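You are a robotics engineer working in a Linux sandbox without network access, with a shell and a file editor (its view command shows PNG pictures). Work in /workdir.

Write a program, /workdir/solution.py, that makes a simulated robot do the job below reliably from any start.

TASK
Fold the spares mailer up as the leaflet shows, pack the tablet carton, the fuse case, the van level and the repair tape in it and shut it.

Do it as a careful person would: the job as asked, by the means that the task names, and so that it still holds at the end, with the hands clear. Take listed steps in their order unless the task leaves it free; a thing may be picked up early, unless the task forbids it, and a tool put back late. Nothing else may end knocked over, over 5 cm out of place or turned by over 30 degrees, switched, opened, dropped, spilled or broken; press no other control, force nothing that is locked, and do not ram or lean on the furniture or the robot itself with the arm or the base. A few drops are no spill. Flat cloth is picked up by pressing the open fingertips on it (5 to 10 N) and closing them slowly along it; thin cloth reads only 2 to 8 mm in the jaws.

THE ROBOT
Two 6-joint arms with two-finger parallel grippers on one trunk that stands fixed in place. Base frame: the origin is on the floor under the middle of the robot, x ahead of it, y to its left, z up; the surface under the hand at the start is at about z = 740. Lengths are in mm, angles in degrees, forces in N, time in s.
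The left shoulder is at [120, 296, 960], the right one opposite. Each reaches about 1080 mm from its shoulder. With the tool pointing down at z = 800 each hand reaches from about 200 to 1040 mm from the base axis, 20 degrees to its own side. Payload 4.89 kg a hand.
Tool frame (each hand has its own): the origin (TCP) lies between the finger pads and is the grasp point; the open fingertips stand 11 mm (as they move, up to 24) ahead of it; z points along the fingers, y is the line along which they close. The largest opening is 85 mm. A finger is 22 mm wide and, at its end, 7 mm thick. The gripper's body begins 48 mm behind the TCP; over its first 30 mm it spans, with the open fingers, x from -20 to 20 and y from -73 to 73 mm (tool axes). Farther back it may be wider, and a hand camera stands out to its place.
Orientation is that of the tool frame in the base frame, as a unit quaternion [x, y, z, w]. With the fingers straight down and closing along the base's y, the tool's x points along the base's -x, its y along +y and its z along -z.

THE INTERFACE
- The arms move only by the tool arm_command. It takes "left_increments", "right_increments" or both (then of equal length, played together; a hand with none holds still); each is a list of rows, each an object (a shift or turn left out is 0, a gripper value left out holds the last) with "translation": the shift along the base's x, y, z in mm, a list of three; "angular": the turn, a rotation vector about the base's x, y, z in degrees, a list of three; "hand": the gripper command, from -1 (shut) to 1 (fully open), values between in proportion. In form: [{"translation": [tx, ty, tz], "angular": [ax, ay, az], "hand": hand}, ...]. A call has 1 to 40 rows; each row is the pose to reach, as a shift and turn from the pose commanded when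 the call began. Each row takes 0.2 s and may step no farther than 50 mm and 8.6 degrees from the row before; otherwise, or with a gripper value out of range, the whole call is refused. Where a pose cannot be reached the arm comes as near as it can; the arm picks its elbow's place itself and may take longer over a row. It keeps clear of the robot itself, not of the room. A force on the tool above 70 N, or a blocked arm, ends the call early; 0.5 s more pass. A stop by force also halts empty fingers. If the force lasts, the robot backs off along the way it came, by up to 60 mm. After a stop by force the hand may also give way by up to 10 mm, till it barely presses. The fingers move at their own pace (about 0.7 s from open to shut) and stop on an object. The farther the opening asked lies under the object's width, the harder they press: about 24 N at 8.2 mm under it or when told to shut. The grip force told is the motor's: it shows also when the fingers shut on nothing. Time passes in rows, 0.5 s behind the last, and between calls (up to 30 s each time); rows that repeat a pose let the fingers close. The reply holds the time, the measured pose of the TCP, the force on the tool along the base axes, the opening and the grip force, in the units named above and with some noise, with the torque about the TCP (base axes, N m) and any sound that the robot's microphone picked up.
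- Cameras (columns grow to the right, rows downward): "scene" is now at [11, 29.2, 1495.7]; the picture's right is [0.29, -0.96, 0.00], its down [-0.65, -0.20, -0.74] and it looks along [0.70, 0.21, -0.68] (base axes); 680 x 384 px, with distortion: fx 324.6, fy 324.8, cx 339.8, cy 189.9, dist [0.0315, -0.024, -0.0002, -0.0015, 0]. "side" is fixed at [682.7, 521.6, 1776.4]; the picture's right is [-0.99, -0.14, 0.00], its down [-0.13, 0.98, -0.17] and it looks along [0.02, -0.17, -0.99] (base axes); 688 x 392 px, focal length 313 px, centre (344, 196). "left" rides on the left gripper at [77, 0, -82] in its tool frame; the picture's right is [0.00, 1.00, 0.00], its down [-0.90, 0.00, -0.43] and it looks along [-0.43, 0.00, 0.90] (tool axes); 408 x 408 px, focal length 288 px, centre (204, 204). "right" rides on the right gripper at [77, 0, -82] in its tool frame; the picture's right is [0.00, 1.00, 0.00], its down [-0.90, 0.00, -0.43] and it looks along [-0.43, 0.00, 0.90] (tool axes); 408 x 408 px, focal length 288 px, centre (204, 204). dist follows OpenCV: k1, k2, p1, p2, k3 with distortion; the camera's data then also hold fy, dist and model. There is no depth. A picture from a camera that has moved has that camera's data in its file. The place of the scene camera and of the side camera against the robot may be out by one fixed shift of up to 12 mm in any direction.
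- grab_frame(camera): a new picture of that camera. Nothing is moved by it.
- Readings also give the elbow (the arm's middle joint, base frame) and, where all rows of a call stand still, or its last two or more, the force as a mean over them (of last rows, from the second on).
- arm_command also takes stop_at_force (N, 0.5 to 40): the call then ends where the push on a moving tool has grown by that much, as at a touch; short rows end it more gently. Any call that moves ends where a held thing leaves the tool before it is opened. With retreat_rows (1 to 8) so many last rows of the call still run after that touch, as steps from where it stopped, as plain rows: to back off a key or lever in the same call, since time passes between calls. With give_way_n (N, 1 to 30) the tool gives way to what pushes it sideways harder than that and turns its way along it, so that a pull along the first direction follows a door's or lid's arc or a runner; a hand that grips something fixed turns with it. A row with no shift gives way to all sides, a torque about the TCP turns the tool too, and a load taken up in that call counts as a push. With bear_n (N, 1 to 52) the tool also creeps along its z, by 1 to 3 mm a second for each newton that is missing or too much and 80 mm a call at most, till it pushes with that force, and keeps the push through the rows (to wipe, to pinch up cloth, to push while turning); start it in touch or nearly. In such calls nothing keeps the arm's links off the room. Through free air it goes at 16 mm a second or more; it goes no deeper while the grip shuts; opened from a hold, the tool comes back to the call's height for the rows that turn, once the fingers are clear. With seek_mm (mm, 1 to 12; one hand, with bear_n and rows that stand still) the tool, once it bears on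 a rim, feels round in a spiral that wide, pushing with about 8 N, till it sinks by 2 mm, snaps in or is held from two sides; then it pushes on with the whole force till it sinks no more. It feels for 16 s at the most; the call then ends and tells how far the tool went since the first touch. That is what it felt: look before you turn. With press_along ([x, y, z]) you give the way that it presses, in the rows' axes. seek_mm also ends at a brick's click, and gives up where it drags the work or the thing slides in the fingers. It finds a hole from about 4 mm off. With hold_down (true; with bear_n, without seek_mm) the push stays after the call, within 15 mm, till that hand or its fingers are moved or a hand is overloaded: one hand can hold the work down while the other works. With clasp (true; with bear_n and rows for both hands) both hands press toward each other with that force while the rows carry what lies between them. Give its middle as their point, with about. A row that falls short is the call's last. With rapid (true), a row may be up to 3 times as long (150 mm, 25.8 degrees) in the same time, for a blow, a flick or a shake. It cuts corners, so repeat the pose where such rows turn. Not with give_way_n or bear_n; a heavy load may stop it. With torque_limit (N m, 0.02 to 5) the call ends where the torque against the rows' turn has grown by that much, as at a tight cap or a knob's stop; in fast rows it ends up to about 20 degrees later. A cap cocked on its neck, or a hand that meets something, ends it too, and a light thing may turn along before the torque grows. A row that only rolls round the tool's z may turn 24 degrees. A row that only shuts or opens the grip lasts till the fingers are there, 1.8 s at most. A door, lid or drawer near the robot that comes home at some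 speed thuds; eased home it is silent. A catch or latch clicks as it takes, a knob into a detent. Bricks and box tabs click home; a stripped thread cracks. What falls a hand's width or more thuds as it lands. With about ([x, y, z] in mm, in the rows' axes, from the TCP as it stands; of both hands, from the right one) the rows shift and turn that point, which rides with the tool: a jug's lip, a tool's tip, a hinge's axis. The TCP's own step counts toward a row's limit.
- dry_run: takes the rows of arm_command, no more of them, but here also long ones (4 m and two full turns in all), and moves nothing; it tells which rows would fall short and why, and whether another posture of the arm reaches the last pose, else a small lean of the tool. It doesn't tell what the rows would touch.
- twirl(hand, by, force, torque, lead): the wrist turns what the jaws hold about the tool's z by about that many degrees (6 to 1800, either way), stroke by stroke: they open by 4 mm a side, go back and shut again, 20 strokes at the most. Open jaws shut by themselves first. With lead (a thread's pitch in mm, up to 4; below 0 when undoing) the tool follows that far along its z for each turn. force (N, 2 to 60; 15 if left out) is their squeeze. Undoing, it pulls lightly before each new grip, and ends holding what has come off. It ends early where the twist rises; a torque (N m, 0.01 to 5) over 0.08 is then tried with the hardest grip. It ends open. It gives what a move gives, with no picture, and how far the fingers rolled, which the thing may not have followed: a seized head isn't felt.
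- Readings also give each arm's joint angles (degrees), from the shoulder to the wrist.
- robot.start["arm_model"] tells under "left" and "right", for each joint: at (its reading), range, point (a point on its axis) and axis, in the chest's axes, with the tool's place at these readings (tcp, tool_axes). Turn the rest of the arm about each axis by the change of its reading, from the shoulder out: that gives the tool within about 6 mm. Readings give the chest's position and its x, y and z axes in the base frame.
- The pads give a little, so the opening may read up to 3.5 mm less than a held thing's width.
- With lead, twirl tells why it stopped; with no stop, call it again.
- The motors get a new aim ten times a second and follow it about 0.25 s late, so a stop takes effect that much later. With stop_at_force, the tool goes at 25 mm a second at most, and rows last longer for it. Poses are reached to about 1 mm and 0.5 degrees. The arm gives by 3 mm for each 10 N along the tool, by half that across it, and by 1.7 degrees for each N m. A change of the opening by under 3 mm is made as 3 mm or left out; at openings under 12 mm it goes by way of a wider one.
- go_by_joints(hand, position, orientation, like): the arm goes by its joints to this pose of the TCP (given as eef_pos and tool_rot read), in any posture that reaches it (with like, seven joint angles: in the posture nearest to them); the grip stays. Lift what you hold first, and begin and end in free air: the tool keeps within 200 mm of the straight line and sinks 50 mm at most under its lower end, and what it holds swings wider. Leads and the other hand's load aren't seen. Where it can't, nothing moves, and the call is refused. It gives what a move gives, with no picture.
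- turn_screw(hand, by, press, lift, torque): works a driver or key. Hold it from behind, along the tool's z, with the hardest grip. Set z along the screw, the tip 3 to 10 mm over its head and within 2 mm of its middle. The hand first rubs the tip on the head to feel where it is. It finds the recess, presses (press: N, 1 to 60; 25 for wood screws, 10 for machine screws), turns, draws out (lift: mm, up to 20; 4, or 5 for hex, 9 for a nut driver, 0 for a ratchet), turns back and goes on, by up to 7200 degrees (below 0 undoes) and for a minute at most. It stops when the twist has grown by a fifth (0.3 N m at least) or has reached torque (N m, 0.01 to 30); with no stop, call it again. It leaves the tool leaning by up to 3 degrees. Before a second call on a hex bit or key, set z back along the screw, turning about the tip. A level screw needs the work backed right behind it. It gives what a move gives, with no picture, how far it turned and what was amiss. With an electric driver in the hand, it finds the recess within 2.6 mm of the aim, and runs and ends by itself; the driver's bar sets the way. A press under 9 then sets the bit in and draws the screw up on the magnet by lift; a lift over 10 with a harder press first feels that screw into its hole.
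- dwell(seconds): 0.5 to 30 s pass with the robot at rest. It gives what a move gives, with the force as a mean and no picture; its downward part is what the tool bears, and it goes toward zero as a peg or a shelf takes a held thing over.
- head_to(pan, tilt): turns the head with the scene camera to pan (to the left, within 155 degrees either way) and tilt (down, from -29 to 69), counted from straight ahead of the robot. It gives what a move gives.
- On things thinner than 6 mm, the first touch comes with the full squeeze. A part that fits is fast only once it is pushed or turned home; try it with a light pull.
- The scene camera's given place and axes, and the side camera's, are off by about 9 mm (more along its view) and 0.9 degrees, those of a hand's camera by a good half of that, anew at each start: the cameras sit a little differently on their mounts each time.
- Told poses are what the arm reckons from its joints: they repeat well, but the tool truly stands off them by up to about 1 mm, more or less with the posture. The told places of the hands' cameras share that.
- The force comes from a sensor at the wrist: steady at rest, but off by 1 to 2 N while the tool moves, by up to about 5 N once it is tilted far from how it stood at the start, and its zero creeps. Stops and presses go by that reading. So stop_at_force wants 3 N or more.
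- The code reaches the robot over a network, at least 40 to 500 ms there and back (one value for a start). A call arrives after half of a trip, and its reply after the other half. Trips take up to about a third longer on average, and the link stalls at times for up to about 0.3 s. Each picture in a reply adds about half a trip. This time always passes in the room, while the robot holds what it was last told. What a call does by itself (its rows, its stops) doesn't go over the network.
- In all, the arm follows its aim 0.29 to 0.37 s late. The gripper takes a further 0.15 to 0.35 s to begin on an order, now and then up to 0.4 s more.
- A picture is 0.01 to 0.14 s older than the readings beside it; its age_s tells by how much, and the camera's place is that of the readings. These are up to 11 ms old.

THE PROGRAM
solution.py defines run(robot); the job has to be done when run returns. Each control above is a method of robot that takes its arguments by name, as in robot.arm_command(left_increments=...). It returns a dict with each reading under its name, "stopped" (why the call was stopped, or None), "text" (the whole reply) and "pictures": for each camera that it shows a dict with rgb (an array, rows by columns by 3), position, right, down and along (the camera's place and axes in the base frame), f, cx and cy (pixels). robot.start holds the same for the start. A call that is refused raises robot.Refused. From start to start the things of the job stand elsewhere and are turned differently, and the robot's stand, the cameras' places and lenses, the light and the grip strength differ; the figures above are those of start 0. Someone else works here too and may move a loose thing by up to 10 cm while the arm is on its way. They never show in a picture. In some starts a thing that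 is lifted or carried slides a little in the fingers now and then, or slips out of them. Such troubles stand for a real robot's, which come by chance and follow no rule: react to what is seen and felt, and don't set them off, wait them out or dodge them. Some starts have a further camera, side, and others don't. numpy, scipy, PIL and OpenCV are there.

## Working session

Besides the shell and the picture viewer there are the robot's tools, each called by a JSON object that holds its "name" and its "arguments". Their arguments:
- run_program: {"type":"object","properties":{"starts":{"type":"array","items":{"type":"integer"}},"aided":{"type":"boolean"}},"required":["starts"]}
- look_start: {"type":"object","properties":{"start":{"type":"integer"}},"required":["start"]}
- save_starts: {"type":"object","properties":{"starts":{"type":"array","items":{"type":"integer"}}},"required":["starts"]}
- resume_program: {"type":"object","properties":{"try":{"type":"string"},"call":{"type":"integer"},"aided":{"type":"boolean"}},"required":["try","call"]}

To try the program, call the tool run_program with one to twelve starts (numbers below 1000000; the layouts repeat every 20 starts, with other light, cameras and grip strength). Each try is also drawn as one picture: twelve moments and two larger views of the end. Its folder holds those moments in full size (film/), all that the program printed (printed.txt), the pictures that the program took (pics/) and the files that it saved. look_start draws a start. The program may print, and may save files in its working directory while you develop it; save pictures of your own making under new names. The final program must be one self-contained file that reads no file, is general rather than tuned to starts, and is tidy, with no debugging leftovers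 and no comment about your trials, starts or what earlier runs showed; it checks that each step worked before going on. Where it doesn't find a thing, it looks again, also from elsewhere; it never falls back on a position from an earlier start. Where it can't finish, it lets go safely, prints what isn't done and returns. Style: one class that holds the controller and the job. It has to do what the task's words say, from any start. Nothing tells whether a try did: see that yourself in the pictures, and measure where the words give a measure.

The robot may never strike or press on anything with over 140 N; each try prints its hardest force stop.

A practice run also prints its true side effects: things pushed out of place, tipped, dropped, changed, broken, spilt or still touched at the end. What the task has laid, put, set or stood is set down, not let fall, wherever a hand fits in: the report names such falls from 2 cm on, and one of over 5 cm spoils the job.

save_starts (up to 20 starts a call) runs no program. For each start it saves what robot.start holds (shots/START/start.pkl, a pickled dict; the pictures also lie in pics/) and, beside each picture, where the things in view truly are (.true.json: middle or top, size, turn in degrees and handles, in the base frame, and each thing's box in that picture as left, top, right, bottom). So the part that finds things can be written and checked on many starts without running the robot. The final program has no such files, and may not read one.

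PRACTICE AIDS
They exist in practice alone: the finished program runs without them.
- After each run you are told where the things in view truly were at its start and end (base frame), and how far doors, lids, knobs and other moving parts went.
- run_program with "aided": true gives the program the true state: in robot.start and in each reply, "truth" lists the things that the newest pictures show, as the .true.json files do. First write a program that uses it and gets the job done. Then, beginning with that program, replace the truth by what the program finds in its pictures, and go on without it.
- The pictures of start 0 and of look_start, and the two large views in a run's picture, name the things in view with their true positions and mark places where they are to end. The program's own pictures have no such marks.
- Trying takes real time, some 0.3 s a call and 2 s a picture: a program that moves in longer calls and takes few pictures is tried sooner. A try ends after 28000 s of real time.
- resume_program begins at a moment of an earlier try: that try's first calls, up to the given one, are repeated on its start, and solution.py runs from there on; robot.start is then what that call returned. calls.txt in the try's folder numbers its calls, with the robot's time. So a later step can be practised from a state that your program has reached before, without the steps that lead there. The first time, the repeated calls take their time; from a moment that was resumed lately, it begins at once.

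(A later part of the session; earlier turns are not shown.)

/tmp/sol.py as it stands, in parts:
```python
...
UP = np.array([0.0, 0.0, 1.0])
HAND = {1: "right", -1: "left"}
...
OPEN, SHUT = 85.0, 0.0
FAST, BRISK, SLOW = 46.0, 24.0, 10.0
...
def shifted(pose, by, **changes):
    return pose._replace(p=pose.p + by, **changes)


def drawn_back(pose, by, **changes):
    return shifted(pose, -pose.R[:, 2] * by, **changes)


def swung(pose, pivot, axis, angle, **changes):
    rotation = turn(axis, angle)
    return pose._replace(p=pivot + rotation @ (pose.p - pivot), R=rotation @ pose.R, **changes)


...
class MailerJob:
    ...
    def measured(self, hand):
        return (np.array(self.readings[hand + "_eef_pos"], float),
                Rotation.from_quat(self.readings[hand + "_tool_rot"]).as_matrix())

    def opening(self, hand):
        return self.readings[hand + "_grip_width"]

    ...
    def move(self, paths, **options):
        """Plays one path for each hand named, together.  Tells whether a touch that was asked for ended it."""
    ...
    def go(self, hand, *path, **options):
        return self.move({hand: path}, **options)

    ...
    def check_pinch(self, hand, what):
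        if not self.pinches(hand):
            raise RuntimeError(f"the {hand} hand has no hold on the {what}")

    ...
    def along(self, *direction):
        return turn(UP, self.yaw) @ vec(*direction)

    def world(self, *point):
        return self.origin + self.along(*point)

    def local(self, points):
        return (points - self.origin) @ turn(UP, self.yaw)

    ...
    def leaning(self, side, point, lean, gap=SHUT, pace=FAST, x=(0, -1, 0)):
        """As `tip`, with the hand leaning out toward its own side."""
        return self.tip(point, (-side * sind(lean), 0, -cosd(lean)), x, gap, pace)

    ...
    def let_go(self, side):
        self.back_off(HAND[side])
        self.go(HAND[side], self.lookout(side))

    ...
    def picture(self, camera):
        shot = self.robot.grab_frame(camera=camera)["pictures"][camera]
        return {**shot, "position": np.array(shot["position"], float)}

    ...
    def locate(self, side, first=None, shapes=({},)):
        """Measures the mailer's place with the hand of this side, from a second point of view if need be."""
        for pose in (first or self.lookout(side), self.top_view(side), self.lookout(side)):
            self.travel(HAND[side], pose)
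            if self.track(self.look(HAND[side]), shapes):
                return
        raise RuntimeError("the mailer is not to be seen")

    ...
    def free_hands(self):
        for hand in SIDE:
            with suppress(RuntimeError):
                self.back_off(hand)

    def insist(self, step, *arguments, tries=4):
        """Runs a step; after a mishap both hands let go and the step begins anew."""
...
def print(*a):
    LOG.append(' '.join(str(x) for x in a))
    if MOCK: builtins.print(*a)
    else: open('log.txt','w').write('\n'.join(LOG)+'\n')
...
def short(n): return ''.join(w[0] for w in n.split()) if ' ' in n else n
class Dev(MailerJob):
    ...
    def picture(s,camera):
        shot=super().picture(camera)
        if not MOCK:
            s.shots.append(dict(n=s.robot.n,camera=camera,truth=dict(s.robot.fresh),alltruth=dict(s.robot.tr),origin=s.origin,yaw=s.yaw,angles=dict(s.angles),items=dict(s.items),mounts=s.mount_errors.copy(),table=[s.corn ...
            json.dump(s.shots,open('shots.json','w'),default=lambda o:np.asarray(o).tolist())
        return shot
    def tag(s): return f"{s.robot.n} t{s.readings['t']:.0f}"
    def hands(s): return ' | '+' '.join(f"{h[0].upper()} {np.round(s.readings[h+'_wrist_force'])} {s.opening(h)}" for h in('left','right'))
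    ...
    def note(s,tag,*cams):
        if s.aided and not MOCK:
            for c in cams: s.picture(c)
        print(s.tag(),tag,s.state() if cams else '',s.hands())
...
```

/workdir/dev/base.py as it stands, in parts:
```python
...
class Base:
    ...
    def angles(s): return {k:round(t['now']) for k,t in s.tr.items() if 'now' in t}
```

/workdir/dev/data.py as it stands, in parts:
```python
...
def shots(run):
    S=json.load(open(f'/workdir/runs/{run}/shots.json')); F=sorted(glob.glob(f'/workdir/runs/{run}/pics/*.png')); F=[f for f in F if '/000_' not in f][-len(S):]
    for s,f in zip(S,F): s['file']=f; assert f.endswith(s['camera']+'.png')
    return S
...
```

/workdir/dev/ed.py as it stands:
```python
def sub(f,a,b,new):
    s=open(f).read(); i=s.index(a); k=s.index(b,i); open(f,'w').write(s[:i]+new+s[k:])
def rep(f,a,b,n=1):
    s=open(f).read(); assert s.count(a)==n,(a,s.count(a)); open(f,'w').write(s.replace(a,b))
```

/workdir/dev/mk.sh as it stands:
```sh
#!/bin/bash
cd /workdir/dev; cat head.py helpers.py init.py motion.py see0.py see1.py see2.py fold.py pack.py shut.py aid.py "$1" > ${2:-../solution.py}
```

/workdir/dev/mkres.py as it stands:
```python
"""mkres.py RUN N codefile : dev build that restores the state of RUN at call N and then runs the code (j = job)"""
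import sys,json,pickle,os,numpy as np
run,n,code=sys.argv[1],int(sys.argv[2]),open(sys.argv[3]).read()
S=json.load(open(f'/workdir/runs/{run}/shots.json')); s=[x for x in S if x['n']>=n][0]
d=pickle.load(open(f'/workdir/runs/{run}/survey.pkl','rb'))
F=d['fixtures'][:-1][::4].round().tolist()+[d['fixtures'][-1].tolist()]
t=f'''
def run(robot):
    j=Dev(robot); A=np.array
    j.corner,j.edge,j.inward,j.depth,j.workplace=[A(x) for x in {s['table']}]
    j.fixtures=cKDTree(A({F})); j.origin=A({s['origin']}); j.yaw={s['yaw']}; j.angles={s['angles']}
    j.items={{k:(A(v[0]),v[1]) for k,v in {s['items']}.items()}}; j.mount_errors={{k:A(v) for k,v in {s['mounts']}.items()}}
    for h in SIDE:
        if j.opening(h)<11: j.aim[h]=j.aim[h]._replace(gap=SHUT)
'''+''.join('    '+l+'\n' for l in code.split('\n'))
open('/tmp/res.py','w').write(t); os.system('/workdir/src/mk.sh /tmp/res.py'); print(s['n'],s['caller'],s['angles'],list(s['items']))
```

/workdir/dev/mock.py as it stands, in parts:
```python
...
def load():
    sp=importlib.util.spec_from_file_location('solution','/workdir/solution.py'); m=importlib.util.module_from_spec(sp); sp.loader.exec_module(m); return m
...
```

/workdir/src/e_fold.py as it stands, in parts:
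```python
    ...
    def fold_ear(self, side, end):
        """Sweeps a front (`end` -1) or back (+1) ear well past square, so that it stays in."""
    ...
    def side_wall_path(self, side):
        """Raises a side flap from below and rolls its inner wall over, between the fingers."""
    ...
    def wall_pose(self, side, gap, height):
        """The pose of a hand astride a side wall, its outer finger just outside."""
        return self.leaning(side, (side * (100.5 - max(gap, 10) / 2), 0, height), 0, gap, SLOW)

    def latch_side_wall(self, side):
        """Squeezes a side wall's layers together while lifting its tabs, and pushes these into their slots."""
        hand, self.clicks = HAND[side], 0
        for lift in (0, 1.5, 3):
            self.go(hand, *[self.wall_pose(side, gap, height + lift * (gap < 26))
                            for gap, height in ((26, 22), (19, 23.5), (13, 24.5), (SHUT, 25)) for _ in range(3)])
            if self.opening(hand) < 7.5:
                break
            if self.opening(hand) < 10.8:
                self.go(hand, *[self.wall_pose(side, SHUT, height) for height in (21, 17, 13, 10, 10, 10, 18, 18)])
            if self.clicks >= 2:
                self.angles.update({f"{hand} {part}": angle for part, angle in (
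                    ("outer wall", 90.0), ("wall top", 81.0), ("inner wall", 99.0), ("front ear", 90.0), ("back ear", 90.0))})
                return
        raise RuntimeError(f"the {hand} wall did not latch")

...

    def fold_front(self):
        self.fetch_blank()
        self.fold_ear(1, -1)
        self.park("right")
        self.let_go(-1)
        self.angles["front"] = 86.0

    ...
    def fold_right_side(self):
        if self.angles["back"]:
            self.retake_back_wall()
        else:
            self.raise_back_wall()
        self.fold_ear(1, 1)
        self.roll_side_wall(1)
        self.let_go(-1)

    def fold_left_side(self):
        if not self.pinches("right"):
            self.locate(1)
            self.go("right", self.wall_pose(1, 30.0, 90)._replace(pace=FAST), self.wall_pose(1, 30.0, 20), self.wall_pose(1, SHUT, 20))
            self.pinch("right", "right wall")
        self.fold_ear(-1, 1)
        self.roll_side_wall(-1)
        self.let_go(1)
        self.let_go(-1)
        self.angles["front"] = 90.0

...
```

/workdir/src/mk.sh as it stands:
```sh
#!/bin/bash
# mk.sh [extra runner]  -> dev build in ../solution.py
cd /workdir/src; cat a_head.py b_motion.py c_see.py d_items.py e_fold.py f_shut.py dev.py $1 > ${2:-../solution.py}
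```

```bash
cd /workdir/src; PYTHONPATH=../dev python3 - <<'E'
from ed import *
sub('e_fold.py','    def latch_side_wall','    def fold_front(','''    def set_side_wall(self, side, *angles):
        parts = ("outer wall", "wall top", "inner wall", "front ear", "back ear")
        self.angles.update({f"{HAND[side]} {part}": angle for part, angle in zip(parts, (*angles, 90.0, 90.0))})

    def latch_side_wall(self, side):
        """Squeezes a side wall's layers together, low down and lifting its tabs, and pushes these into their slots."""
        def steps(*stages):
            self.go(hand, *[self.wall_pose(side, gap, height) for gap, height, rows in stages for _ in range(rows)])

        hand = HAND[side]
        steps((26, 22, 2))
        for lift in (0, 1.5, 3):
            steps((26, 12, 3), (19, 13.5 + lift, 3), (13, 14.5 + lift, 3), (SHUT, 15 + lift, 3))
            if self.opening(hand) < 10.8:
                break
        if 7.5 < self.opening(hand) < 10.8:
            steps((SHUT, 11, 1), (SHUT, 7, 1), (SHUT, 3, 1), (SHUT, 0, 3), (SHUT, 8, 2))
            if self.clicks < 2:
                # The tabs have only caught in their slots: the fingertips press them home by the wall's top.
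                steps((20, 14, 3), (20, 72, 1), (SHUT, 72, 4), (SHUT, 62, 1), (SHUT, 57, 1), (SHUT, 52, 3), (SHUT, 80, 1))
        if self.clicks < 2:
            raise RuntimeError(f"the {hand} wall did not latch")
        self.set_side_wall(side, 90.0, 81.0, 99.0)

    def roll_side_wall(self, side):
        """The other hand, which grips a wall, tips the mailer so that this one gets under the flap and rolls it up."""
        hand, other = HAND[side], HAND[-side]
        self.check_pinch(other, "mailer")
        level = self.aim[other]._replace(pace=SLOW)
        tipped = self.tipped(level, side, 6.5) if side > 0 else self.tipped(level, side, 8.3, foot=99.0)
        beside = self.leaning(side, (side * 245, 0, 11), 45, pace=SLOW)
        try:
            self.move({other: [tipped], hand: [shifted(beside, UP * rise, pace=FAST) for rise in (110, 25)] + [beside] * 2})
            self.go(hand, *[self.leaning(side, (side * x, 0, z), 45, pace=SLOW) for x, z in ((205, 11), (202, 18))])
        finally:
            self.go(other, shifted(level, -UP * 1.5))
        self.go(hand, *self.side_wall_path(side))

    def retake_side_wall(self, side):
        """Gets astride a side wall that has sprung half open, and rolls it up again."""
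        self.locate(side)
        path = self.side_wall_path(side)[-6:]
        rise = [swung(path[0], self.world(side * 98.2, 0, 1.5), self.along(0, side, 0), angle) for angle in (40, 30, 20, 10)]
        self.go(HAND[side], *[drawn_back(rise[0], 70, pace=FAST)] * 3, rise[0]._replace(pace=BRISK), *rise, *path)

    def fold_side_wall(self, side):
        if self.angles[HAND[side] + " outer wall"]:
            self.retake_side_wall(side)
        else:
            self.fold_ear(side, 1)
            self.clicks = 0
            self.roll_side_wall(side)
            # So it will stand if it is let go before it has latched.
            self.set_side_wall(side, 51.0, 54.0, 60.0)
        self.latch_side_wall(side)

''')
rep('e_fold.py','''        self.fold_ear(1, 1)
        self.roll_side_wall(1)
''','''        self.fold_side_wall(1)
''',1)
rep('e_fold.py','''        self.fold_ear(-1, 1)
        self.roll_side_wall(-1)
''','''        self.fold_side_wall(-1)
''',1)
E
cd ../dev; cat > /tmp/c2.py <<'E'
j.set_side_wall(-1,51.,54.,60.); j.free_hands()
j.insist(j.fold_left_side); j.locate(-1); j.note('end','scene')
E
python3 mkres.py 034_start131 218 /tmp/c2.py
```

```text
219 ['note', 'f', 'roll_side_wall', 'fold_left_side', 'insist', 'fold'] {'base': 0.0, 'front': 86.0, 'back': 90.0, 'lid': 0.0, 'tuck': 0.0, 'right front ear': 90.0, 'right back ear': 90.0, 'right outer wall': 90.0, 'right wall top': 81.0, 'right inner wall': 99.0, 'right wing': 0.0, 'left front ear': 100.0, 'left back ear': 94.0, 'left outer wall': 0.0, 'left wall top': 0.0, 'left inner wall': 0.0, 'left wing': 0.0} ['tablet carton', 'fuse case', 'van level', 'repair tape']
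```

{"name": "resume_program", "arguments": {"try": "034_start131", "call": 218, "aided": true}}

```text
start 131: the program ran to its end; ended at 586 s after 27 calls; force stops 0; side effects: none; picture: runs/037_start131/film.png
truly, at the start (base frame, mm): spares mailer middle [743.0, 390.0, 741.0], turned -107.0 degrees; tablet carton middle [960.0, 550.0, 749.0], turned 116.0 degrees; spares mailer inside top [747.0, 389.0, 743.0], turned -107.0 degrees; fuse case middle [1102.0, 439.0, 749.0], turned -43.0 degrees; van level middle [673.0, 100.0, 748.0], turned -49.0 degrees; repair tape middle [510.0, 144.0, 749.0], turned -160.0 degrees; spares mailer right inner wall middle [688.0, 207.0, 741.0], turned to 0.0 degrees (shut 90.0, open 0.0); spares mailer front wall middle [661.0, 415.0, 741.0], turned to 0.0 degrees (shut 90.0, open 0.0); spares mailer right front ear middle [628.0, 300.0, 741.0], turned to -0.0 degrees (shut 90.0, open 0.0); spares mailer right wall top middle [697.0, 237.0, 741.0], turned to 0.0 degrees (shut 90.0, open 0.0); spares mailer left front ear middle [697.0, 529.0, 741.0], turned to -0.0 degrees (shut 90.0, open 0.0); spares mailer right outer wall middle [706.0, 268.0, 741.0], turned to -0.0 degrees (shut 90.0, open 0.0)
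truly, at the end (base frame, mm): spares mailer middle [480.0, 78.0, 741.0], turned -90.0 degrees; tablet carton middle [669.0, 310.0, 749.0], turned 169.0 degrees; spares mailer inside top [484.0, 78.0, 743.0], turned -90.0 degrees; fuse case middle [842.0, 199.0, 749.0], turned -25.0 degrees; van level middle [782.0, -119.0, 748.0], turned 23.0 degrees; repair tape middle [709.0, -210.0, 749.0], turned 166.0 degrees; spares mailer right lid wing middle [538.0, -30.0, 855.0], turned to 0.9 degrees (shut 90.0, open 0.0); spares mailer left lid wing middle [537.0, 186.0, 855.0], turned to 0.4 degrees (shut 90.0, open 0.0); spares mailer tuck flap middle [539.0, 78.0, 935.0], turned to 0.1 degrees (shut 90.0, open 0.0); spares mailer left wall top middle [479.0, 173.0, 800.0], turned to 81.1 degrees (shut 90.0, open 0.0); spares mailer right wall top middle [481.0, -17.0, 800.0], turned to 81.1 degrees (shut 90.0, open 0.0); spares mailer left front ear middle [447.0, 173.0, 770.0], turned to 89.5 degrees (shut 90.0, open 0.0); spares mailer right front ear middle [449.0, -18.0, 770.0], turned to 89.5 degrees (shut 90.0, open 0.0); spares mailer lid middle [538.0, 78.0, 854.0], turned to -0.1 degrees (shut 90.0, open 0.0); spares mailer left inner wall middle [479.0, 169.0, 772.0], turned to 98.1 degrees (shut 90.0, open 0.0); spares mailer left outer wall middle [479.0, 176.0, 771.0], turned to 89.6 degrees (shut 90.0, open 0.0)
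truly, parts that move: spares mailer right inner wall turns from 90 (shut) to 0 (open) degrees: 0 at the start, 0 to 98.9 on the way, 98.1 at the end; spares mailer front wall turns from 90 (shut) to 0 (open) degrees: 0 at the start, 0 to 89.2 on the way, 89.2 at the end; spares mailer right front ear turns from 90 (shut) to 0 (open) degrees: -0 at the start, -0 to 89.6 on the way, 89.5 at the end; spares mailer right wall top turns from 90 (shut) to 0 (open) degrees: 0 at the start, 0 to 81.7 on the way, 81.1 at the end; spares mailer left front ear turns from 90 (shut) to 0 (open) degrees: -0 at the start, -0 to 92.1 on the way, 89.5 at the end; spares mailer right outer wall turns from 90 (shut) to 0 (open) degrees: -0 at the start, -0 to 90 on the way, 89.6 at the end; spares mailer left inner wall turns from 90 (shut) to 0 (open) degrees: 48 at the start, 48 to 109 on the way, 98.1 at the end; spares mailer left wall top turns from 90 (shut) to 0 (open) degrees: 98.4 at the start, 53.4 to 98.4 on the way, 81.1 at the end
```

```bash
cd /workdir; cat $(ls -d runs/* | tail -1)/log.txt | cut -c1-220
```

```text
7 t543 track r True 0.30 moved 5 off [ 1.  -0.4] 0.5 tilt 0 
9 t549 pinch['right', 'right wall']   | L [ 0.  0. -0.] 41.1 R [ 0. -0.  0.] 9.5
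12 t552 track l True 0.22 moved 1 off [0.4 0.7] -0.6 tilt 0 
   TEXT 16 heard: click, click steps/latch_side_wall
17 t568 latch_side_wall[-1] off [0.4 0.7] -0.6 tilt 0   | L [-0. -2.  2.] 9.2 R [ 1.  3. -0.] 9.5
26 t584 track l True 0.30 moved 1 off [0.6 1.5] -0.3 tilt 0 
27 t584 end off [0.6 1.5] -0.3 tilt 0   | L [-0.  0. -0.] 85.2 R [-0. -1.  0.] 85.2
```

```bash
cd /workdir/dev; cat > /tmp/c2.py <<'E'
j.aim['right']=j.side_wall_path(1)[-1]
j.set_side_wall(1,51.,54.,60.); j.latch_side_wall(1); j.let_go(-1)
j.insist(j.fold_left_side); j.locate(-1); j.note('end','scene')
E
python3 mkres.py 034_start127 195 /tmp/c2.py
```

```text
203 ['note', 'f', 'roll_side_wall', 'fold_right_side', 'insist', 'fold'] {'base': 0.0, 'front': 86.0, 'back': 90.0, 'lid': 0.0, 'tuck': 0.0, 'right front ear': 80.0, 'right back ear': 94.0, 'right outer wall': 0.0, 'right wall top': 0.0, 'right inner wall': 0.0, 'right wing': 0.0, 'left front ear': 96.0, 'left back ear': 0.0, 'left outer wall': 0.0, 'left wall top': 0.0, 'left inner wall': 0.0, 'left wing': 0.0} ['tablet carton', 'fuse case', 'van level', 'repair tape']
```

{"name": "resume_program", "arguments": {"try": "034_start127", "call": 195, "aided": true}}

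```text
start 127: the program ran to its end; ended at 544 s after 42 calls; force stops 0; side effects: none; picture: runs/038_start127/film.png
truly, at the start (base frame, mm): spares mailer middle [748.0, 360.0, 741.0], turned -116.0 degrees; tablet carton middle [1058.0, 505.0, 749.0], turned 104.0 degrees; spares mailer inside top [751.0, 358.0, 743.0], turned -116.0 degrees; fuse case middle [946.0, 470.0, 749.0], turned 47.0 degrees; van level middle [572.0, 169.0, 748.0], turned 68.0 degrees; repair tape middle [718.0, 73.0, 749.0], turned 24.0 degrees; spares mailer right inner wall middle [664.0, 187.0, 741.0], turned to 0.0 degrees (shut 90.0, open 0.0); spares mailer left front ear middle [725.0, 504.0, 741.0], turned to -0.0 degrees (shut 90.0, open 0.0); spares mailer front wall middle [671.0, 397.0, 741.0], turned to 0.0 degrees (shut 90.0, open 0.0); spares mailer right wall top middle [678.0, 216.0, 741.0], turned to 0.0 degrees (shut 90.0, open 0.0); spares mailer right outer wall middle [692.0, 245.0, 741.0], turned to -0.0 degrees (shut 90.0, open 0.0); spares mailer right front ear middle [620.0, 289.0, 741.0], turned to -0.0 degrees (shut 90.0, open 0.0); spares mailer right back ear middle [771.0, 215.0, 741.0], turned to 0.0 degrees (shut 90.0, open 0.0); spares mailer left outer wall middle [804.0, 474.0, 741.0], turned to -0.0 degrees (shut 90.0, open 0.0); spares mailer left wall top middle [818.0, 503.0, 741.0], turned to 0.0 degrees (shut 90.0, open 0.0); spares mailer left inner wall middle [832.0, 532.0, 741.0], turned to 0.0 degrees (shut 90.0, open 0.0)
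truly, at the end (base frame, mm): spares mailer middle [499.0, 46.0, 741.0], turned -91.0 degrees; tablet carton middle [682.0, 281.0, 749.0], turned 165.0 degrees; spares mailer inside top [503.0, 46.0, 743.0], turned -91.0 degrees; fuse case middle [681.0, -181.0, 749.0], turned -44.0 degrees; van level middle [792.0, -119.0, 748.0], turned 22.0 degrees; repair tape middle [780.0, -230.0, 749.0], turned 0.0 degrees; spares mailer right lid wing middle [554.0, -63.0, 855.0], turned to 0.4 degrees (shut 90.0, open 0.0); spares mailer left lid wing middle [558.0, 153.0, 855.0], turned to 0.4 degrees (shut 90.0, open 0.0); spares mailer tuck flap middle [557.0, 45.0, 935.0], turned to 0.2 degrees (shut 90.0, open 0.0); spares mailer right wall top middle [497.0, -49.0, 800.0], turned to 81.0 degrees (shut 90.0, open 0.0); spares mailer left wall top middle [501.0, 141.0, 800.0], turned to 89.1 degrees (shut 90.0, open 0.0); spares mailer left front ear middle [469.0, 142.0, 770.0], turned to 89.5 degrees (shut 90.0, open 0.0); spares mailer right front ear middle [465.0, -48.0, 770.0], turned to 89.5 degrees (shut 90.0, open 0.0); spares mailer lid middle [556.0, 45.0, 854.0], turned to -0.2 degrees (shut 90.0, open 0.0); spares mailer left outer wall middle [501.0, 145.0, 771.0], turned to 89.5 degrees (shut 90.0, open 0.0); spares mailer right inner wall middle [497.0, -45.0, 772.0], turned to 98.2 degrees (shut 90.0, open 0.0)
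truly, parts that move: spares mailer right inner wall turns from 90 (shut) to 0 (open) degrees: 0 at the start, 0 to 109.8 on the way, 98.2 at the end; spares mailer left front ear turns from 90 (shut) to 0 (open) degrees: -0 at the start, -6.7 to 162.4 on the way, 89.5 at the end; spares mailer front wall turns from 90 (shut) to 0 (open) degrees: 0 at the start, 0 to 139.4 on the way, 89.1 at the end; spares mailer right wall top turns from 90 (shut) to 0 (open) degrees: 0 at the start, 0 to 91.9 on the way, 81 at the end; spares mailer right outer wall turns from 90 (shut) to 0 (open) degrees: -0 at the start, -0.1 to 90.3 on the way, 89.6 at the end; spares mailer right front ear turns from 90 (shut) to 0 (open) degrees: -0 at the start, -6.7 to 159.7 on the way, 89.5 at the end; spares mailer right back ear turns from 90 (shut) to 0 (open) degrees: 0 at the start, 0 to 159.5 on the way, 89.5 at the end; spares mailer left outer wall turns from 90 (shut) to 0 (open) degrees: -0 at the start, -0 to 90 on the way, 89.5 at the end
```

```bash
cd /workdir; cat $(ls -d runs/* | tail -1)/log.txt | cut -c1-220; cd dev;  cat > /tmp/c2.py <<'E'
j.aim['right']=j.side_wall_path(1)[-1]
j.go('right',*[j.wall_pose(1,19,22)]*3,*[j.wall_pose(1,15,22)]*3)
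j.set_side_wall(1,51.,54.,60.); j.free_hands(); j.insist(j.fold_right_side)
j.insist(j.fold_left_side); j.locate(-1); j.note('end','scene')
E
python3 mkres.py 034_start127 195 /tmp/c2.py
```

```text
   TEXT 4 heard: click, click steps/latch_side_wall
5 t462 latch_side_wall[1] off [-2.  -0.4] -0.4 tilt 0   | L [ 1. -2.  9.] 3.3 R [0. 0. 0.] 0.0
11 t474 track r True 0.29 moved 0 off [-1.6 -1.2] -0.1 tilt 0 
13 t480 pinch['right', 'right wall']   | L [ 0.  0. -0.] 85.1 R [ 0. -0.  0.] 9.2
16 t483 track l True 0.22 moved 1 off [-0.1 -1.2] -0.4 tilt 0 
19 t495 wait[4] off [ 0.9 -1.2] -0.4 tilt 0 lbe=160  | L [-1.  0. -0.] 0.0 R [ 1.  0. -1.] 9.2
23 t502 track l True 0.23 moved 1 off [-0.1 -2.1] -0.3 tilt 0 
      crease left back ear 98.0 true None
   TEXT 31 heard: click, click steps/latch_side_wall
32 t528 latch_side_wall[-1] off [-0.1 -1.1] -0.3 tilt 0 lwt=89 liw=90  | L [ 0.  1. -1.] 0.0 R [-1.  0.  3.] 9.2
41 t542 track l True 0.30 moved 1 off [ 0.1 -0.3] 0.1 tilt 0 lwt=89
42 t542 end off [ 0.1 -0.3] 0.1 tilt 0 lwt=89  | L [0. 0. 0.] 85.1 R [-0.  0. -0.] 85.1
203 ['note', 'f', 'roll_side_wall', 'fold_right_side', 'insist', 'fold'] {'base': 0.0, 'front': 86.0, 'back': 90.0, 'lid': 0.0, 'tuck': 0.0, 'right front ear': 80.0, 'right back ear': 94.0, 'right outer wall': 0.0, 'right wall top': 0.0, 'right inner wall': 0.0, 'right wing': 0.0, 'left front ear': 96.0, 'left back ear': 0.0, 'left outer wall': 0.0, 'left wall top': 0.0, 'left inner wall': 0.0, 'left wing': 0.0} ['tablet carton', 'fuse case', 'van level', 'repair tape']
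```

{"name": "resume_program", "arguments": {"try": "034_start127", "call": 195, "aided": true}}

```text
start 127: the program crashed; ended at 530 s after 45 calls; force stops 0; side effects: none; picture: runs/039_start127/film.png
truly, at the start (base frame, mm): spares mailer middle [748.0, 360.0, 741.0], turned -116.0 degrees; tablet carton middle [1058.0, 505.0, 749.0], turned 104.0 degrees; spares mailer inside top [751.0, 358.0, 743.0], turned -116.0 degrees; fuse case middle [946.0, 470.0, 749.0], turned 47.0 degrees; van level middle [572.0, 169.0, 748.0], turned 68.0 degrees; repair tape middle [718.0, 73.0, 749.0], turned 24.0 degrees; spares mailer right inner wall middle [664.0, 187.0, 741.0], turned to 0.0 degrees (shut 90.0, open 0.0); spares mailer left front ear middle [725.0, 504.0, 741.0], turned to -0.0 degrees (shut 90.0, open 0.0); spares mailer front wall middle [671.0, 397.0, 741.0], turned to 0.0 degrees (shut 90.0, open 0.0); spares mailer right wall top middle [678.0, 216.0, 741.0], turned to 0.0 degrees (shut 90.0, open 0.0); spares mailer right outer wall middle [692.0, 245.0, 741.0], turned to -0.0 degrees (shut 90.0, open 0.0); spares mailer right front ear middle [620.0, 289.0, 741.0], turned to -0.0 degrees (shut 90.0, open 0.0); spares mailer right back ear middle [771.0, 215.0, 741.0], turned to 0.0 degrees (shut 90.0, open 0.0); spares mailer left outer wall middle [804.0, 474.0, 741.0], turned to -0.0 degrees (shut 90.0, open 0.0); spares mailer left wall top middle [818.0, 503.0, 741.0], turned to 0.0 degrees (shut 90.0, open 0.0); spares mailer left inner wall middle [832.0, 532.0, 741.0], turned to 0.0 degrees (shut 90.0, open 0.0)
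truly, at the end (base frame, mm): spares mailer middle [486.0, 113.0, 774.0], turned -71.0 degrees; tablet carton middle [682.0, 281.0, 749.0], turned 165.0 degrees; spares mailer inside top [490.0, 114.0, 773.0], turned -71.0 degrees; fuse case middle [681.0, -181.0, 749.0], turned -44.0 degrees; van level middle [792.0, -119.0, 748.0], turned 22.0 degrees; repair tape middle [780.0, -230.0, 749.0], turned 0.0 degrees; spares mailer left front ear middle [446.0, 197.0, 820.0], turned to 94.6 degrees (shut 90.0, open 0.0); spares mailer right front ear middle [507.0, 18.0, 820.0], turned to 87.4 degrees (shut 90.0, open 0.0); spares mailer front wall middle [456.0, 102.0, 833.0], turned to 82.8 degrees (shut 90.0, open 0.0); spares mailer left outer wall middle [445.0, 234.0, 775.0], turned to -0.1 degrees (shut 90.0, open 0.0); spares mailer left wall top middle [434.0, 264.0, 775.0], turned to 0.0 degrees (shut 90.0, open 0.0); spares mailer right inner wall middle [556.0, 21.0, 825.0], turned to 61.2 degrees (shut 90.0, open 0.0); spares mailer right wall top middle [557.0, -7.0, 813.0], turned to 46.0 degrees (shut 90.0, open 0.0); spares mailer right outer wall middle [537.0, 6.0, 792.0], turned to 49.1 degrees (shut 90.0, open 0.0); spares mailer left inner wall middle [424.0, 294.0, 775.0], turned to 0.3 degrees (shut 90.0, open 0.0); spares mailer left back ear middle [517.0, 250.0, 745.0], turned to -1.3 degrees (shut 90.0, open 0.0)
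truly, parts that move: spares mailer right inner wall turns from 90 (shut) to 0 (open) degrees: 0 at the start, 0 to 109.1 on the way, 61.2 at the end; spares mailer left front ear turns from 90 (shut) to 0 (open) degrees: -0 at the start, -0 to 94.9 on the way, 94.6 at the end; spares mailer front wall turns from 90 (shut) to 0 (open) degrees: 0 at the start, 0 to 82.8 on the way, 82.8 at the end; spares mailer right wall top turns from 90 (shut) to 0 (open) degrees: 0 at the start, 0 to 91.9 on the way, 46 at the end; spares mailer right outer wall turns from 90 (shut) to 0 (open) degrees: -0 at the start, -0 to 89.8 on the way, 49.1 at the end; spares mailer right front ear turns from 90 (shut) to 0 (open) degrees: -0 at the start, -0 to 89.7 on the way, 87.4 at the end; spares mailer right back ear turns from 90 (shut) to 0 (open) degrees: 0 at the start, 0 to 90.7 on the way, 89.5 at the end; spares mailer left outer wall turns from 90 (shut) to 0 (open) degrees: -0 at the start, -0.1 to 0.9 on the way, -0.1 at the end
Traceback (most recent call last):
  File "solution.py", line 1624, in run
    j.set_side_wall(1,51.,54.,60.); j.free_hands(); j.insist(j.fold_right_side)
                                                    ~~~~~~~~^^^^^^^^^^^^^^^^^^^
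  File "solution.py", line 1507, in insist
    return step(*arguments)
  File "solution.py", line 1359, in fold_right_side
    self.retake_back_wall()
    ~~~~~~~~~~~~~~~~~~~~~^^
  File "solution.py", line 1259, in retake_back_wall
    self.locate(-1)
    ~~~~~~~~~~~^^^^
  File "solution.py", line 693, in locate
    raise RuntimeError("the mailer is not to be seen")
RuntimeError: the mailer is not to be seen
```

```bash
cd /workdir; cat $(ls -d runs/* | tail -1)/log.txt | cut -c1-220
```

```text
   STOP 1 stopped in row 6 (right hand): the held thing left the tool; the commanded pose is now the measured one _run_code/_run_module_as_main
9 t468 track l False 0.07 moved 0 off [-66.8 -14.2] 19.6 tilt 36 rfe=87 front=83 rwt=46
12 t472 track l True 0.10 moved 86 off [ -3.5 -47.7] -0.9 tilt 36 rfe=87 rwt=46 front=83 back=43
      crease back 86.0 true 43.1
14 t481 pinch['left', 'back wall']   | L [ 0. -1.  0.] 0.0 R [-0.  0. -0.] 42.9
Trying again: the left hand has no hold on the back wall.
21 t495 track l False 0.07 moved 0 off [ -3.5 -47.7] -0.9 tilt 36 rfe=87 front=83 rwt=46
24 t500 track l False 0.09 moved 0 off [ -3.5 -47.7] -0.9 tilt 36 rfe=87 rwt=46 front=83
27 t504 track l False 0.06 moved 0 off [ -3.5 -47.7] -0.9 tilt 36 rfe=87 front=83 rwt=46
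Trying again: the mailer is not to be seen.
30 t508 track l False 0.06 moved 0 off [ -3.5 -47.7] -0.9 tilt 36 rfe=87 front=83 rwt=46
33 t512 track l False 0.09 moved 0 off [ -3.5 -47.7] -0.9 tilt 36 rfe=87 rwt=46 front=83
36 t517 track l False 0.07 moved 0 off [ -3.5 -47.7] -0.9 tilt 36 rfe=87 front=83 rwt=46
Trying again: the mailer is not to be seen.
39 t520 track l False 0.08 moved 0 off [ -3.5 -47.7] -0.9 tilt 36 rfe=87 front=83 rwt=46
42 t525 track l False 0.08 moved 0 off [ -3.5 -47.7] -0.9 tilt 36 rfe=87 rwt=46 front=83
45 t530 track l False 0.06 moved 0 off [ -3.5 -47.7] -0.9 tilt 36 rfe=87 front=83 rwt=46
```

```bash
cd /workdir/src; PYTHONPATH=../dev python3 - <<'E'
from ed import *
rep('e_fold.py','''        if self.clicks < 2:
            raise RuntimeError(f"the {hand} wall did not latch")
        self.set_side_wall(side, 90.0, 81.0, 99.0)
''','''        return self.clicks >= 2
''',1)
rep('e_fold.py','''        """Squeezes a side wall's layers together, low down and lifting its tabs, and pushes these into their slots."""
''','''        """Squeezes a side wall's layers together and pushes its tabs into their slots.  Tells whether both clicked."""
''',1)
sub('e_fold.py','    def fold_side_wall','    def fold_front(','''    def fold_side_wall(self, side):
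        """Folds a side wall over its ears and latches it, while the other hand holds the mailer."""
        if self.angles[HAND[side] + " outer wall"]:
            self.retake_side_wall(side)
        else:
            self.fold_ear(side, 1)
            self.clicks = 0
            self.roll_side_wall(side)
            # So it will stand if it is let go before it has latched.
            self.set_side_wall(side, 51.0, 54.0, 60.0)
        for tries_left in (2, 1, 0):
            if self.latch_side_wall(side):
                break
            if not tries_left:
                raise RuntimeError(f"the {HAND[side]} wall did not latch")
            self.let_go(side)
            self.retake_side_wall(side)
        self.set_side_wall(side, 90.0, 81.0, 99.0)

''')
E
cd ../dev;  cat > /tmp/c2.py <<'E'
j.aim['right']=j.side_wall_path(1)[-1]
j.go('right',*[j.wall_pose(1,19,22)]*3,*[j.wall_pose(1,15,22)]*3)
j.set_side_wall(1,51.,54.,60.); j.let_go(1); j.fold_side_wall(1); j.let_go(-1)
j.insist(j.fold_left_side); j.locate(-1); j.note('end','scene')
E
python3 mkres.py 034_start127 195 /tmp/c2.py
```

```text
203 ['note', 'f', 'roll_side_wall', 'fold_right_side', 'insist', 'fold'] {'base': 0.0, 'front': 86.0, 'back': 90.0, 'lid': 0.0, 'tuck': 0.0, 'right front ear': 80.0, 'right back ear': 94.0, 'right outer wall': 0.0, 'right wall top': 0.0, 'right inner wall': 0.0, 'right wing': 0.0, 'left front ear': 96.0, 'left back ear': 0.0, 'left outer wall': 0.0, 'left wall top': 0.0, 'left inner wall': 0.0, 'left wing': 0.0} ['tablet carton', 'fuse case', 'van level', 'repair tape']
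```

{"name": "resume_program", "arguments": {"try": "034_start127", "call": 195, "aided": true}}

```text
start 127: the program crashed; ended at 542 s after 38 calls; force stops 0; side effects: spares back is still touched; spares left back ear is still touched; picture: runs/040_start127/film.png
truly, at the start (base frame, mm): spares mailer middle [748.0, 360.0, 741.0], turned -116.0 degrees; tablet carton middle [1058.0, 505.0, 749.0], turned 104.0 degrees; spares mailer inside top [751.0, 358.0, 743.0], turned -116.0 degrees; fuse case middle [946.0, 470.0, 749.0], turned 47.0 degrees; van level middle [572.0, 169.0, 748.0], turned 68.0 degrees; repair tape middle [718.0, 73.0, 749.0], turned 24.0 degrees; spares mailer right inner wall middle [664.0, 187.0, 741.0], turned to 0.0 degrees (shut 90.0, open 0.0); spares mailer left front ear middle [725.0, 504.0, 741.0], turned to -0.0 degrees (shut 90.0, open 0.0); spares mailer front wall middle [671.0, 397.0, 741.0], turned to 0.0 degrees (shut 90.0, open 0.0); spares mailer right wall top middle [678.0, 216.0, 741.0], turned to 0.0 degrees (shut 90.0, open 0.0); spares mailer right outer wall middle [692.0, 245.0, 741.0], turned to -0.0 degrees (shut 90.0, open 0.0); spares mailer right front ear middle [620.0, 289.0, 741.0], turned to -0.0 degrees (shut 90.0, open 0.0); spares mailer right back ear middle [771.0, 215.0, 741.0], turned to 0.0 degrees (shut 90.0, open 0.0); spares mailer left outer wall middle [804.0, 474.0, 741.0], turned to -0.0 degrees (shut 90.0, open 0.0); spares mailer left wall top middle [818.0, 503.0, 741.0], turned to 0.0 degrees (shut 90.0, open 0.0); spares mailer left inner wall middle [832.0, 532.0, 741.0], turned to 0.0 degrees (shut 90.0, open 0.0)
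truly, at the end (base frame, mm): spares mailer middle [498.0, 48.0, 742.0], turned -91.0 degrees; tablet carton middle [682.0, 281.0, 749.0], turned 165.0 degrees; spares mailer inside top [502.0, 48.0, 743.0], turned -91.0 degrees; fuse case middle [681.0, -181.0, 749.0], turned -44.0 degrees; van level middle [792.0, -119.0, 748.0], turned 22.0 degrees; repair tape middle [780.0, -230.0, 749.0], turned 0.0 degrees; spares mailer left back ear middle [556.0, 167.0, 769.0], turned to 0.0 degrees (shut 90.0, open 0.0); spares mailer right wall top middle [497.0, -47.0, 801.0], turned to 69.6 degrees (shut 90.0, open 0.0); spares mailer right lid wing middle [554.0, -61.0, 856.0], turned to 0.4 degrees (shut 90.0, open 0.0); spares mailer right inner wall middle [497.0, -43.0, 773.0], turned to 108.8 degrees (shut 90.0, open 0.0); spares mailer left outer wall middle [500.0, 175.0, 742.0], turned to 0.4 degrees (shut 90.0, open 0.0); spares mailer right outer wall middle [497.0, -51.0, 771.0], turned to 89.8 degrees (shut 90.0, open 0.0); spares mailer left lid wing middle [557.0, 155.0, 855.0], turned to 0.4 degrees (shut 90.0, open 0.0); spares mailer right front ear middle [462.0, -47.0, 772.0], turned to 89.5 degrees (shut 90.0, open 0.0); spares mailer right back ear middle [529.0, -48.0, 770.0], turned to 89.5 degrees (shut 90.0, open 0.0); spares mailer left wall top middle [500.0, 208.0, 742.0], turned to 1.1 degrees (shut 90.0, open 0.0)
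truly, parts that move: spares mailer right inner wall turns from 90 (shut) to 0 (open) degrees: 0 at the start, 0 to 110.2 on the way, 108.8 at the end; spares mailer left front ear turns from 90 (shut) to 0 (open) degrees: -0 at the start, -0 to 94.9 on the way, 94.9 at the end; spares mailer front wall turns from 90 (shut) to 0 (open) degrees: 0 at the start, 0 to 83.3 on the way, 83.3 at the end; spares mailer right wall top turns from 90 (shut) to 0 (open) degrees: 0 at the start, 0 to 91.9 on the way, 69.6 at the end; spares mailer right outer wall turns from 90 (shut) to 0 (open) degrees: -0 at the start, -0 to 90 on the way, 89.8 at the end; spares mailer right front ear turns from 90 (shut) to 0 (open) degrees: -0 at the start, -0 to 89.7 on the way, 89.5 at the end; spares mailer right back ear turns from 90 (shut) to 0 (open) degrees: 0 at the start, 0 to 90.7 on the way, 89.5 at the end; spares mailer left outer wall turns from 90 (shut) to 0 (open) degrees: -0 at the start, -0 to 0.9 on the way, 0.4 at the end
Traceback (most recent call last):
  File "solution.py", line 1630, in run
    j.set_side_wall(1,51.,54.,60.); j.let_go(1); j.fold_side_wall(1); j.let_go(-1)
                                                 ~~~~~~~~~~~~~~~~^^^
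  File "solution.py", line 1347, in fold_side_wall
    raise RuntimeError(f"the {HAND[side]} wall did not latch")
RuntimeError: the right wall did not latch
```

```bash
cd /workdir; cat $(ls -d runs/* | tail -1)/log.txt | cut -c1-220
```

```text
   STOP 1 stopped in row 6 (right hand): the held thing left the tool; the commanded pose is now the measured one _run_code/_run_module_as_main
8 t462 track r True 0.27 moved 1 off [-2.6 -1.6] 0.1 tilt 0 front=83
14 t483 latch_side_wall[1] off [-2.6 -1.6] 0.1 tilt 0 rwt=70 riw=109 row=90  | L [ 1. -1.  2.] 3.3 R [ 0. -0. -1.] 0.0
20 t492 track r True 0.28 moved 0 off [-2.3 -1.5] 0.1 tilt 0 front=83
26 t513 latch_side_wall[1] off [-2.3 -1.5] 0.1 tilt 0 rwt=70 riw=109 row=90  | L [ 0. -1.  1.] 3.3 R [ 0.  0. -1.] 0.0
32 t521 track r True 0.28 moved 0 off [-2.3 -1.5] 0.1 tilt 0 front=83
38 t541 latch_side_wall[1] off [-2.3 -1.5] 0.1 tilt 0 rwt=70 riw=109 row=90  | L [ 0. -1.  1.] 3.3 R [-0. -0. -1.] 0.0
```

```bash
cd /workdir/dev; cat > /tmp/c2.py <<'E'
side=1; hand='right'
def st(tag):
    j.picture('scene'); print(j.tag(),tag,{short(k):t['now'] for k,t in j.robot.fresh.items() if 'now' in t and abs(t['now'])>3 and hand in k and 'wall' in k},j.hands(),j.readings[hand+'_grasp_force'],'xz',np.round(j.local(j.measured(hand)[0])-(0,0,24.3),1)[::2])
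def S(*stages):
    j.go(hand, *[j.wall_pose(side, gap, height) for gap, height, rows in stages for _ in range(rows)]); st(str(stages))
j.aim['right']=j.side_wall_path(1)[-1]
j.go('right',*[j.wall_pose(1,19,22)]*3,*[j.wall_pose(1,15,22)]*3)
j.set_side_wall(1,51.,54.,60.); j.let_go(1); j.retake_side_wall(1)
S((26,22,2),(26,12,3),(19,13.5,3)); S((13,14.5,3)); S((SHUT,15,3)); S((SHUT,11,2)); S((SHUT,7,2)); S((SHUT,3,2)); S((SHUT,0,3)); S((SHUT,0,15)); S((SHUT,15,2))
S((6,15,5)); S((6,10,2)); S((6,5,2)); S((6,0,3))
E
python3 mkres.py 034_start127 195 /tmp/c2.py >/dev/null
```

```text
(no output)
```

{"name": "resume_program", "arguments": {"try": "034_start127", "call": 195, "aided": true}}

```text
start 127: the program ran to its end; ended at 501 s after 35 calls; force stops 0; side effects: spares back is still touched; spares left back ear is still touched; spares right side is still touched; spares right inner is still touched; picture: runs/041_start127/film.png
truly, at the start (base frame, mm): spares mailer middle [748.0, 360.0, 741.0], turned -116.0 degrees; tablet carton middle [1058.0, 505.0, 749.0], turned 104.0 degrees; spares mailer inside top [751.0, 358.0, 743.0], turned -116.0 degrees; fuse case middle [946.0, 470.0, 749.0], turned 47.0 degrees; van level middle [572.0, 169.0, 748.0], turned 68.0 degrees; repair tape middle [718.0, 73.0, 749.0], turned 24.0 degrees; spares mailer right inner wall middle [664.0, 187.0, 741.0], turned to 0.0 degrees (shut 90.0, open 0.0); spares mailer left front ear middle [725.0, 504.0, 741.0], turned to -0.0 degrees (shut 90.0, open 0.0); spares mailer front wall middle [671.0, 397.0, 741.0], turned to 0.0 degrees (shut 90.0, open 0.0); spares mailer right wall top middle [678.0, 216.0, 741.0], turned to 0.0 degrees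 (shut 90.0, open 0.0); spares mailer right outer wall middle [692.0, 245.0, 741.0], turned to -0.0 degrees (shut 90.0, open 0.0); spares mailer right front ear middle [620.0, 289.0, 741.0], turned to -0.0 degrees (shut 90.0, open 0.0); spares mailer right back ear middle [771.0, 215.0, 741.0], turned to 0.0 degrees (shut 90.0, open 0.0); spares mailer left outer wall middle [804.0, 474.0, 741.0], turned to -0.0 degrees (shut 90.0, open 0.0); spares mailer left wall top middle [818.0, 503.0, 741.0], turned to 0.0 degrees (shut 90.0, open 0.0); spares mailer left inner wall middle [832.0, 532.0, 741.0], turned to 0.0 degrees (shut 90.0, open 0.0)
truly, at the end (base frame, mm): spares mailer middle [499.0, 47.0, 742.0], turned -90.0 degrees; tablet carton middle [682.0, 281.0, 749.0], turned 165.0 degrees; spares mailer inside top [503.0, 47.0, 743.0], turned -90.0 degrees; fuse case middle [681.0, -181.0, 749.0], turned -44.0 degrees; van level middle [792.0, -119.0, 748.0], turned 22.0 degrees; repair tape middle [780.0, -230.0, 749.0], turned 0.0 degrees; spares mailer right inner wall middle [498.0, -45.0, 772.0], turned to 98.9 degrees (shut 90.0, open 0.0); spares mailer right outer wall middle [498.0, -52.0, 771.0], turned to 89.6 degrees (shut 90.0, open 0.0); spares mailer left back ear middle [556.0, 166.0, 769.0], turned to -0.1 degrees (shut 90.0, open 0.0); spares mailer right wall top middle [498.0, -48.0, 800.0], turned to 81.5 degrees (shut 90.0, open 0.0); spares mailer right back ear middle [529.0, -49.0, 769.0], turned to 89.5 degrees (shut 90.0, open 0.0); spares mailer right front ear middle [465.0, -48.0, 770.0], turned to 89.5 degrees (shut 90.0, open 0.0); spares mailer left outer wall middle [500.0, 174.0, 742.0], turned to 0.6 degrees (shut 90.0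, open 0.0); spares mailer left lid wing middle [557.0, 155.0, 855.0], turned to 0.4 degrees (shut 90.0, open 0.0); spares mailer left front ear middle [466.0, 140.0, 771.0], turned to 94.9 degrees (shut 90.0, open 0.0); spares mailer left wall top middle [500.0, 207.0, 742.0], turned to 1.2 degrees (shut 90.0, open 0.0)
truly, parts that move: spares mailer right inner wall turns from 90 (shut) to 0 (open) degrees: 0 at the start, 0 to 110.3 on the way, 98.9 at the end; spares mailer left front ear turns from 90 (shut) to 0 (open) degrees: -0 at the start, -0 to 94.9 on the way, 94.9 at the end; spares mailer front wall turns from 90 (shut) to 0 (open) degrees: 0 at the start, 0 to 83.3 on the way, 83.3 at the end; spares mailer right wall top turns from 90 (shut) to 0 (open) degrees: 0 at the start, 0 to 91.9 on the way, 81.5 at the end; spares mailer right outer wall turns from 90 (shut) to 0 (open) degrees: -0 at the start, -0 to 90 on the way, 89.6 at the end; spares mailer right front ear turns from 90 (shut) to 0 (open) degrees: -0 at the start, -0 to 89.7 on the way, 89.5 at the end; spares mailer right back ear turns from 90 (shut) to 0 (open) degrees: 0 at the start, 0 to 90.7 on the way, 89.5 at the end; spares mailer left outer wall turns from 90 (shut) to 0 (open) degrees: -0 at the start, -0 to 0.9 on the way, 0.6 at the end
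```

```bash
cd /workdir; cat $(ls -d runs/* | tail -1)/log.txt | cut -c1-220; python3 - <<'E'
import json,glob
for d in sorted(glob.glob('runs/03[124]_*')):
    S=json.load(open(d+'/shots.json'))
    print(d[5:],[ (s['readings']['right_grasp_force'],s['readings']['right_wrist_force'][2]) for s in S if 'roll_side_wall' in s['caller'][:3]][:2],end='; ')
E
```

```text
   STOP 1 stopped in row 6 (right hand): the held thing left the tool; the commanded pose is now the measured one _run_code/_run_module_as_main
8 t463 track r True 0.27 moved 1 off [-2.6 -1.5] 0.1 tilt 0 front=83
11 t473 ((26, 22, 2), (26, 12, 3), (19, 13.5, 3)) {'riw': 101.1, 'row': 89.3, 'rwt': 70.4}  | L [ 2. -1.  2.] 3.3 R [ 0.  1. -0.] 18.8 0.6 xz [90.9 12.6]
13 t475 ((13, 14.5, 3),) {'riw': 105.9, 'row': 89.6, 'rwt': 69.8}  | L [ 2. -4.  2.] 3.3 R [ 0.  4. -1.] 13.2 2.1 xz [92.9 13.7]
15 t477 ((0.0, 15, 3),) {'riw': 110.3, 'row': 90.0, 'rwt': 69.8}  | L [ 1. -5.  2.] 3.3 R [0. 4. 0.] 9.6 43.5 xz [94.3 13.9]
17 t479 ((0.0, 11, 2),) {'riw': 110.1, 'row': 90.0, 'rwt': 70.0}  | L [ 2. -5.  0.] 3.3 R [-0.  4.  4.] 9.2 43.6 xz [94.1 12.8]
19 t481 ((0.0, 7, 2),) {'riw': 110.0, 'row': 90.0, 'rwt': 70.1}  | L [ 1. -4.  1.] 3.3 R [-4.  2. 15.] 9.2 43.8 xz [94.  12.7]
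21 t482 ((0.0, 3, 2),) {'riw': 109.9, 'row': 90.0, 'rwt': 70.2}  | L [ 2. -5.  0.] 3.3 R [-5.  1. 22.] 9.2 43.8 xz [93.9 12.7]
23 t484 ((0.0, 0, 3),) {'riw': 109.7, 'row': 90.0, 'rwt': 70.4}  | L [ 2. -4.  0.] 3.3 R [-8. -1. 34.] 9.2 43.9 xz [93.9 12.7]
25 t489 ((0.0, 0, 15),) {'riw': 109.3, 'row': 90.0, 'rwt': 70.8}  | L [ 3. -4.  0.] 3.3 R [-6.  0. 30.] 9.2 43.8 xz [93.7 12.7]
27 t491 ((0.0, 15, 2),) {'riw': 109.5, 'row': 89.9, 'rwt': 70.6}  | L [ 2. -6.  2.] 3.3 R [ 0.  5. -0.] 9.2 43.8 xz [94.6 14.4]
29 t494 ((6, 15, 5),) {'riw': 109.2, 'row': 89.9, 'rwt': 70.9}  | L [ 1. -2.  1.] 3.3 R [ 0.  2. -0.] 9.2 15.5 xz [93.3 13.4]
31 t496 ((6, 10, 2),) {'riw': 109.1, 'row': 89.9, 'rwt': 71.0}  | L [ 2. -4.  1.] 3.3 R [1. 6. 6.] 9.6 14.9 xz [93.8 12.6]
33 t498 ((6, 5, 2),) {'riw': 107.6, 'row': 89.9, 'rwt': 72.6}  | L [ 2. -4.  0.] 3.3 R [-2.  4. 18.] 9.6 15.7 xz [94.  12.5]
   TEXT 34 heard: click, click S/_run_code
35 t501 ((6, 0, 3),) {'riw': 98.9, 'row': 89.6, 'rwt': 81.5}  | L [ 2. -4.  0.] 3.3 R [-4.  3. 24.] 9.6 19.9 xz [93.9  9.9]
031_start83 [(25.3, 13.0), (24.7, 14.8)]; 031_start84 [(26.6, 10.1), (26.5, 11.5)]; 031_start86 [(19.8, 6.5), (19.3, 6.2)]; 031_start94 []; 032_start100 []; 032_start102 [(14.7, 4.2), (15.7, 6.9)]; 032_start109 [(26.5, 8.5), (26.5, 9.5)]; 032_start110 [(32.6, 5.0), (33.4, 6.2)]; 032_start112 [(20.0, 10.6), (20.3, 10.2)]; 032_start113 [(24.9, 11.2), (25.0, 13.4)]; 032_start114 []; 032_start119 [(35.5, 16.5), (36.5, 20.8)]; 034_start120 [(38.0, 4.9), (37.9, 9.8)]; 034_start121 [(18.8, 3.1), (19.1, 6.1)]; 034_start125 [(24.8, 11.1), (24.6, 12.5)]; 034_start127 [(43.4, 23.6), (44.0, 21.2)]; 034_start128 [(24.3, 11.9), (24.8, 12.1)]; 034_start131 [(20.0, 3.4), (19.6, 4.0)]; 034_start134 [(21.9, 11.4), (22.0, 13.6)]; 034_start135 [(25.6, 14.6), (26.2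, 16.2)]; 034_start136 [(21.6, 6.4), (20.7, 8.4)]; 034_start137 [(21.8, 3.9), (22.2, 5.2)]; 034_start138 [(25.7, 13.1), (25.1, 13.4)]; 
```

```bash
cd /workdir/src; PYTHONPATH=../dev python3 - <<'E'
from ed import *
rep('e_fold.py','''            steps((SHUT, 11, 1), (SHUT, 7, 1), (SHUT, 3, 1), (SHUT, 0, 3), (SHUT, 8, 2))
''','''            # The inner layer only goes down if the pads can slide on the outer one, so the grip is eased to 18 N.
            eased = self.opening(hand) * (1 - 18 / max(18, self.readings[hand + "_grasp_force"]))
            steps((eased, 15, 4), (eased, 9, 1), (eased, 3, 1), (eased, -3, 4), (eased, 8, 2), (SHUT, 8, 4))
''',1)
E
cd ../dev;  cat > /tmp/c2.py <<'E'
j.aim['right']=j.side_wall_path(1)[-1]
j.set_side_wall(1,51.,54.,60.); print(j.latch_side_wall(1)); j.set_side_wall(1,90.,81.,99.); j.let_go(-1)
j.insist(j.fold_left_side); j.locate(-1); j.note('end','scene')
E
python3 mkres.py 034_start127 195 /tmp/c2.py >/dev/null
```

```text
(no output)
```

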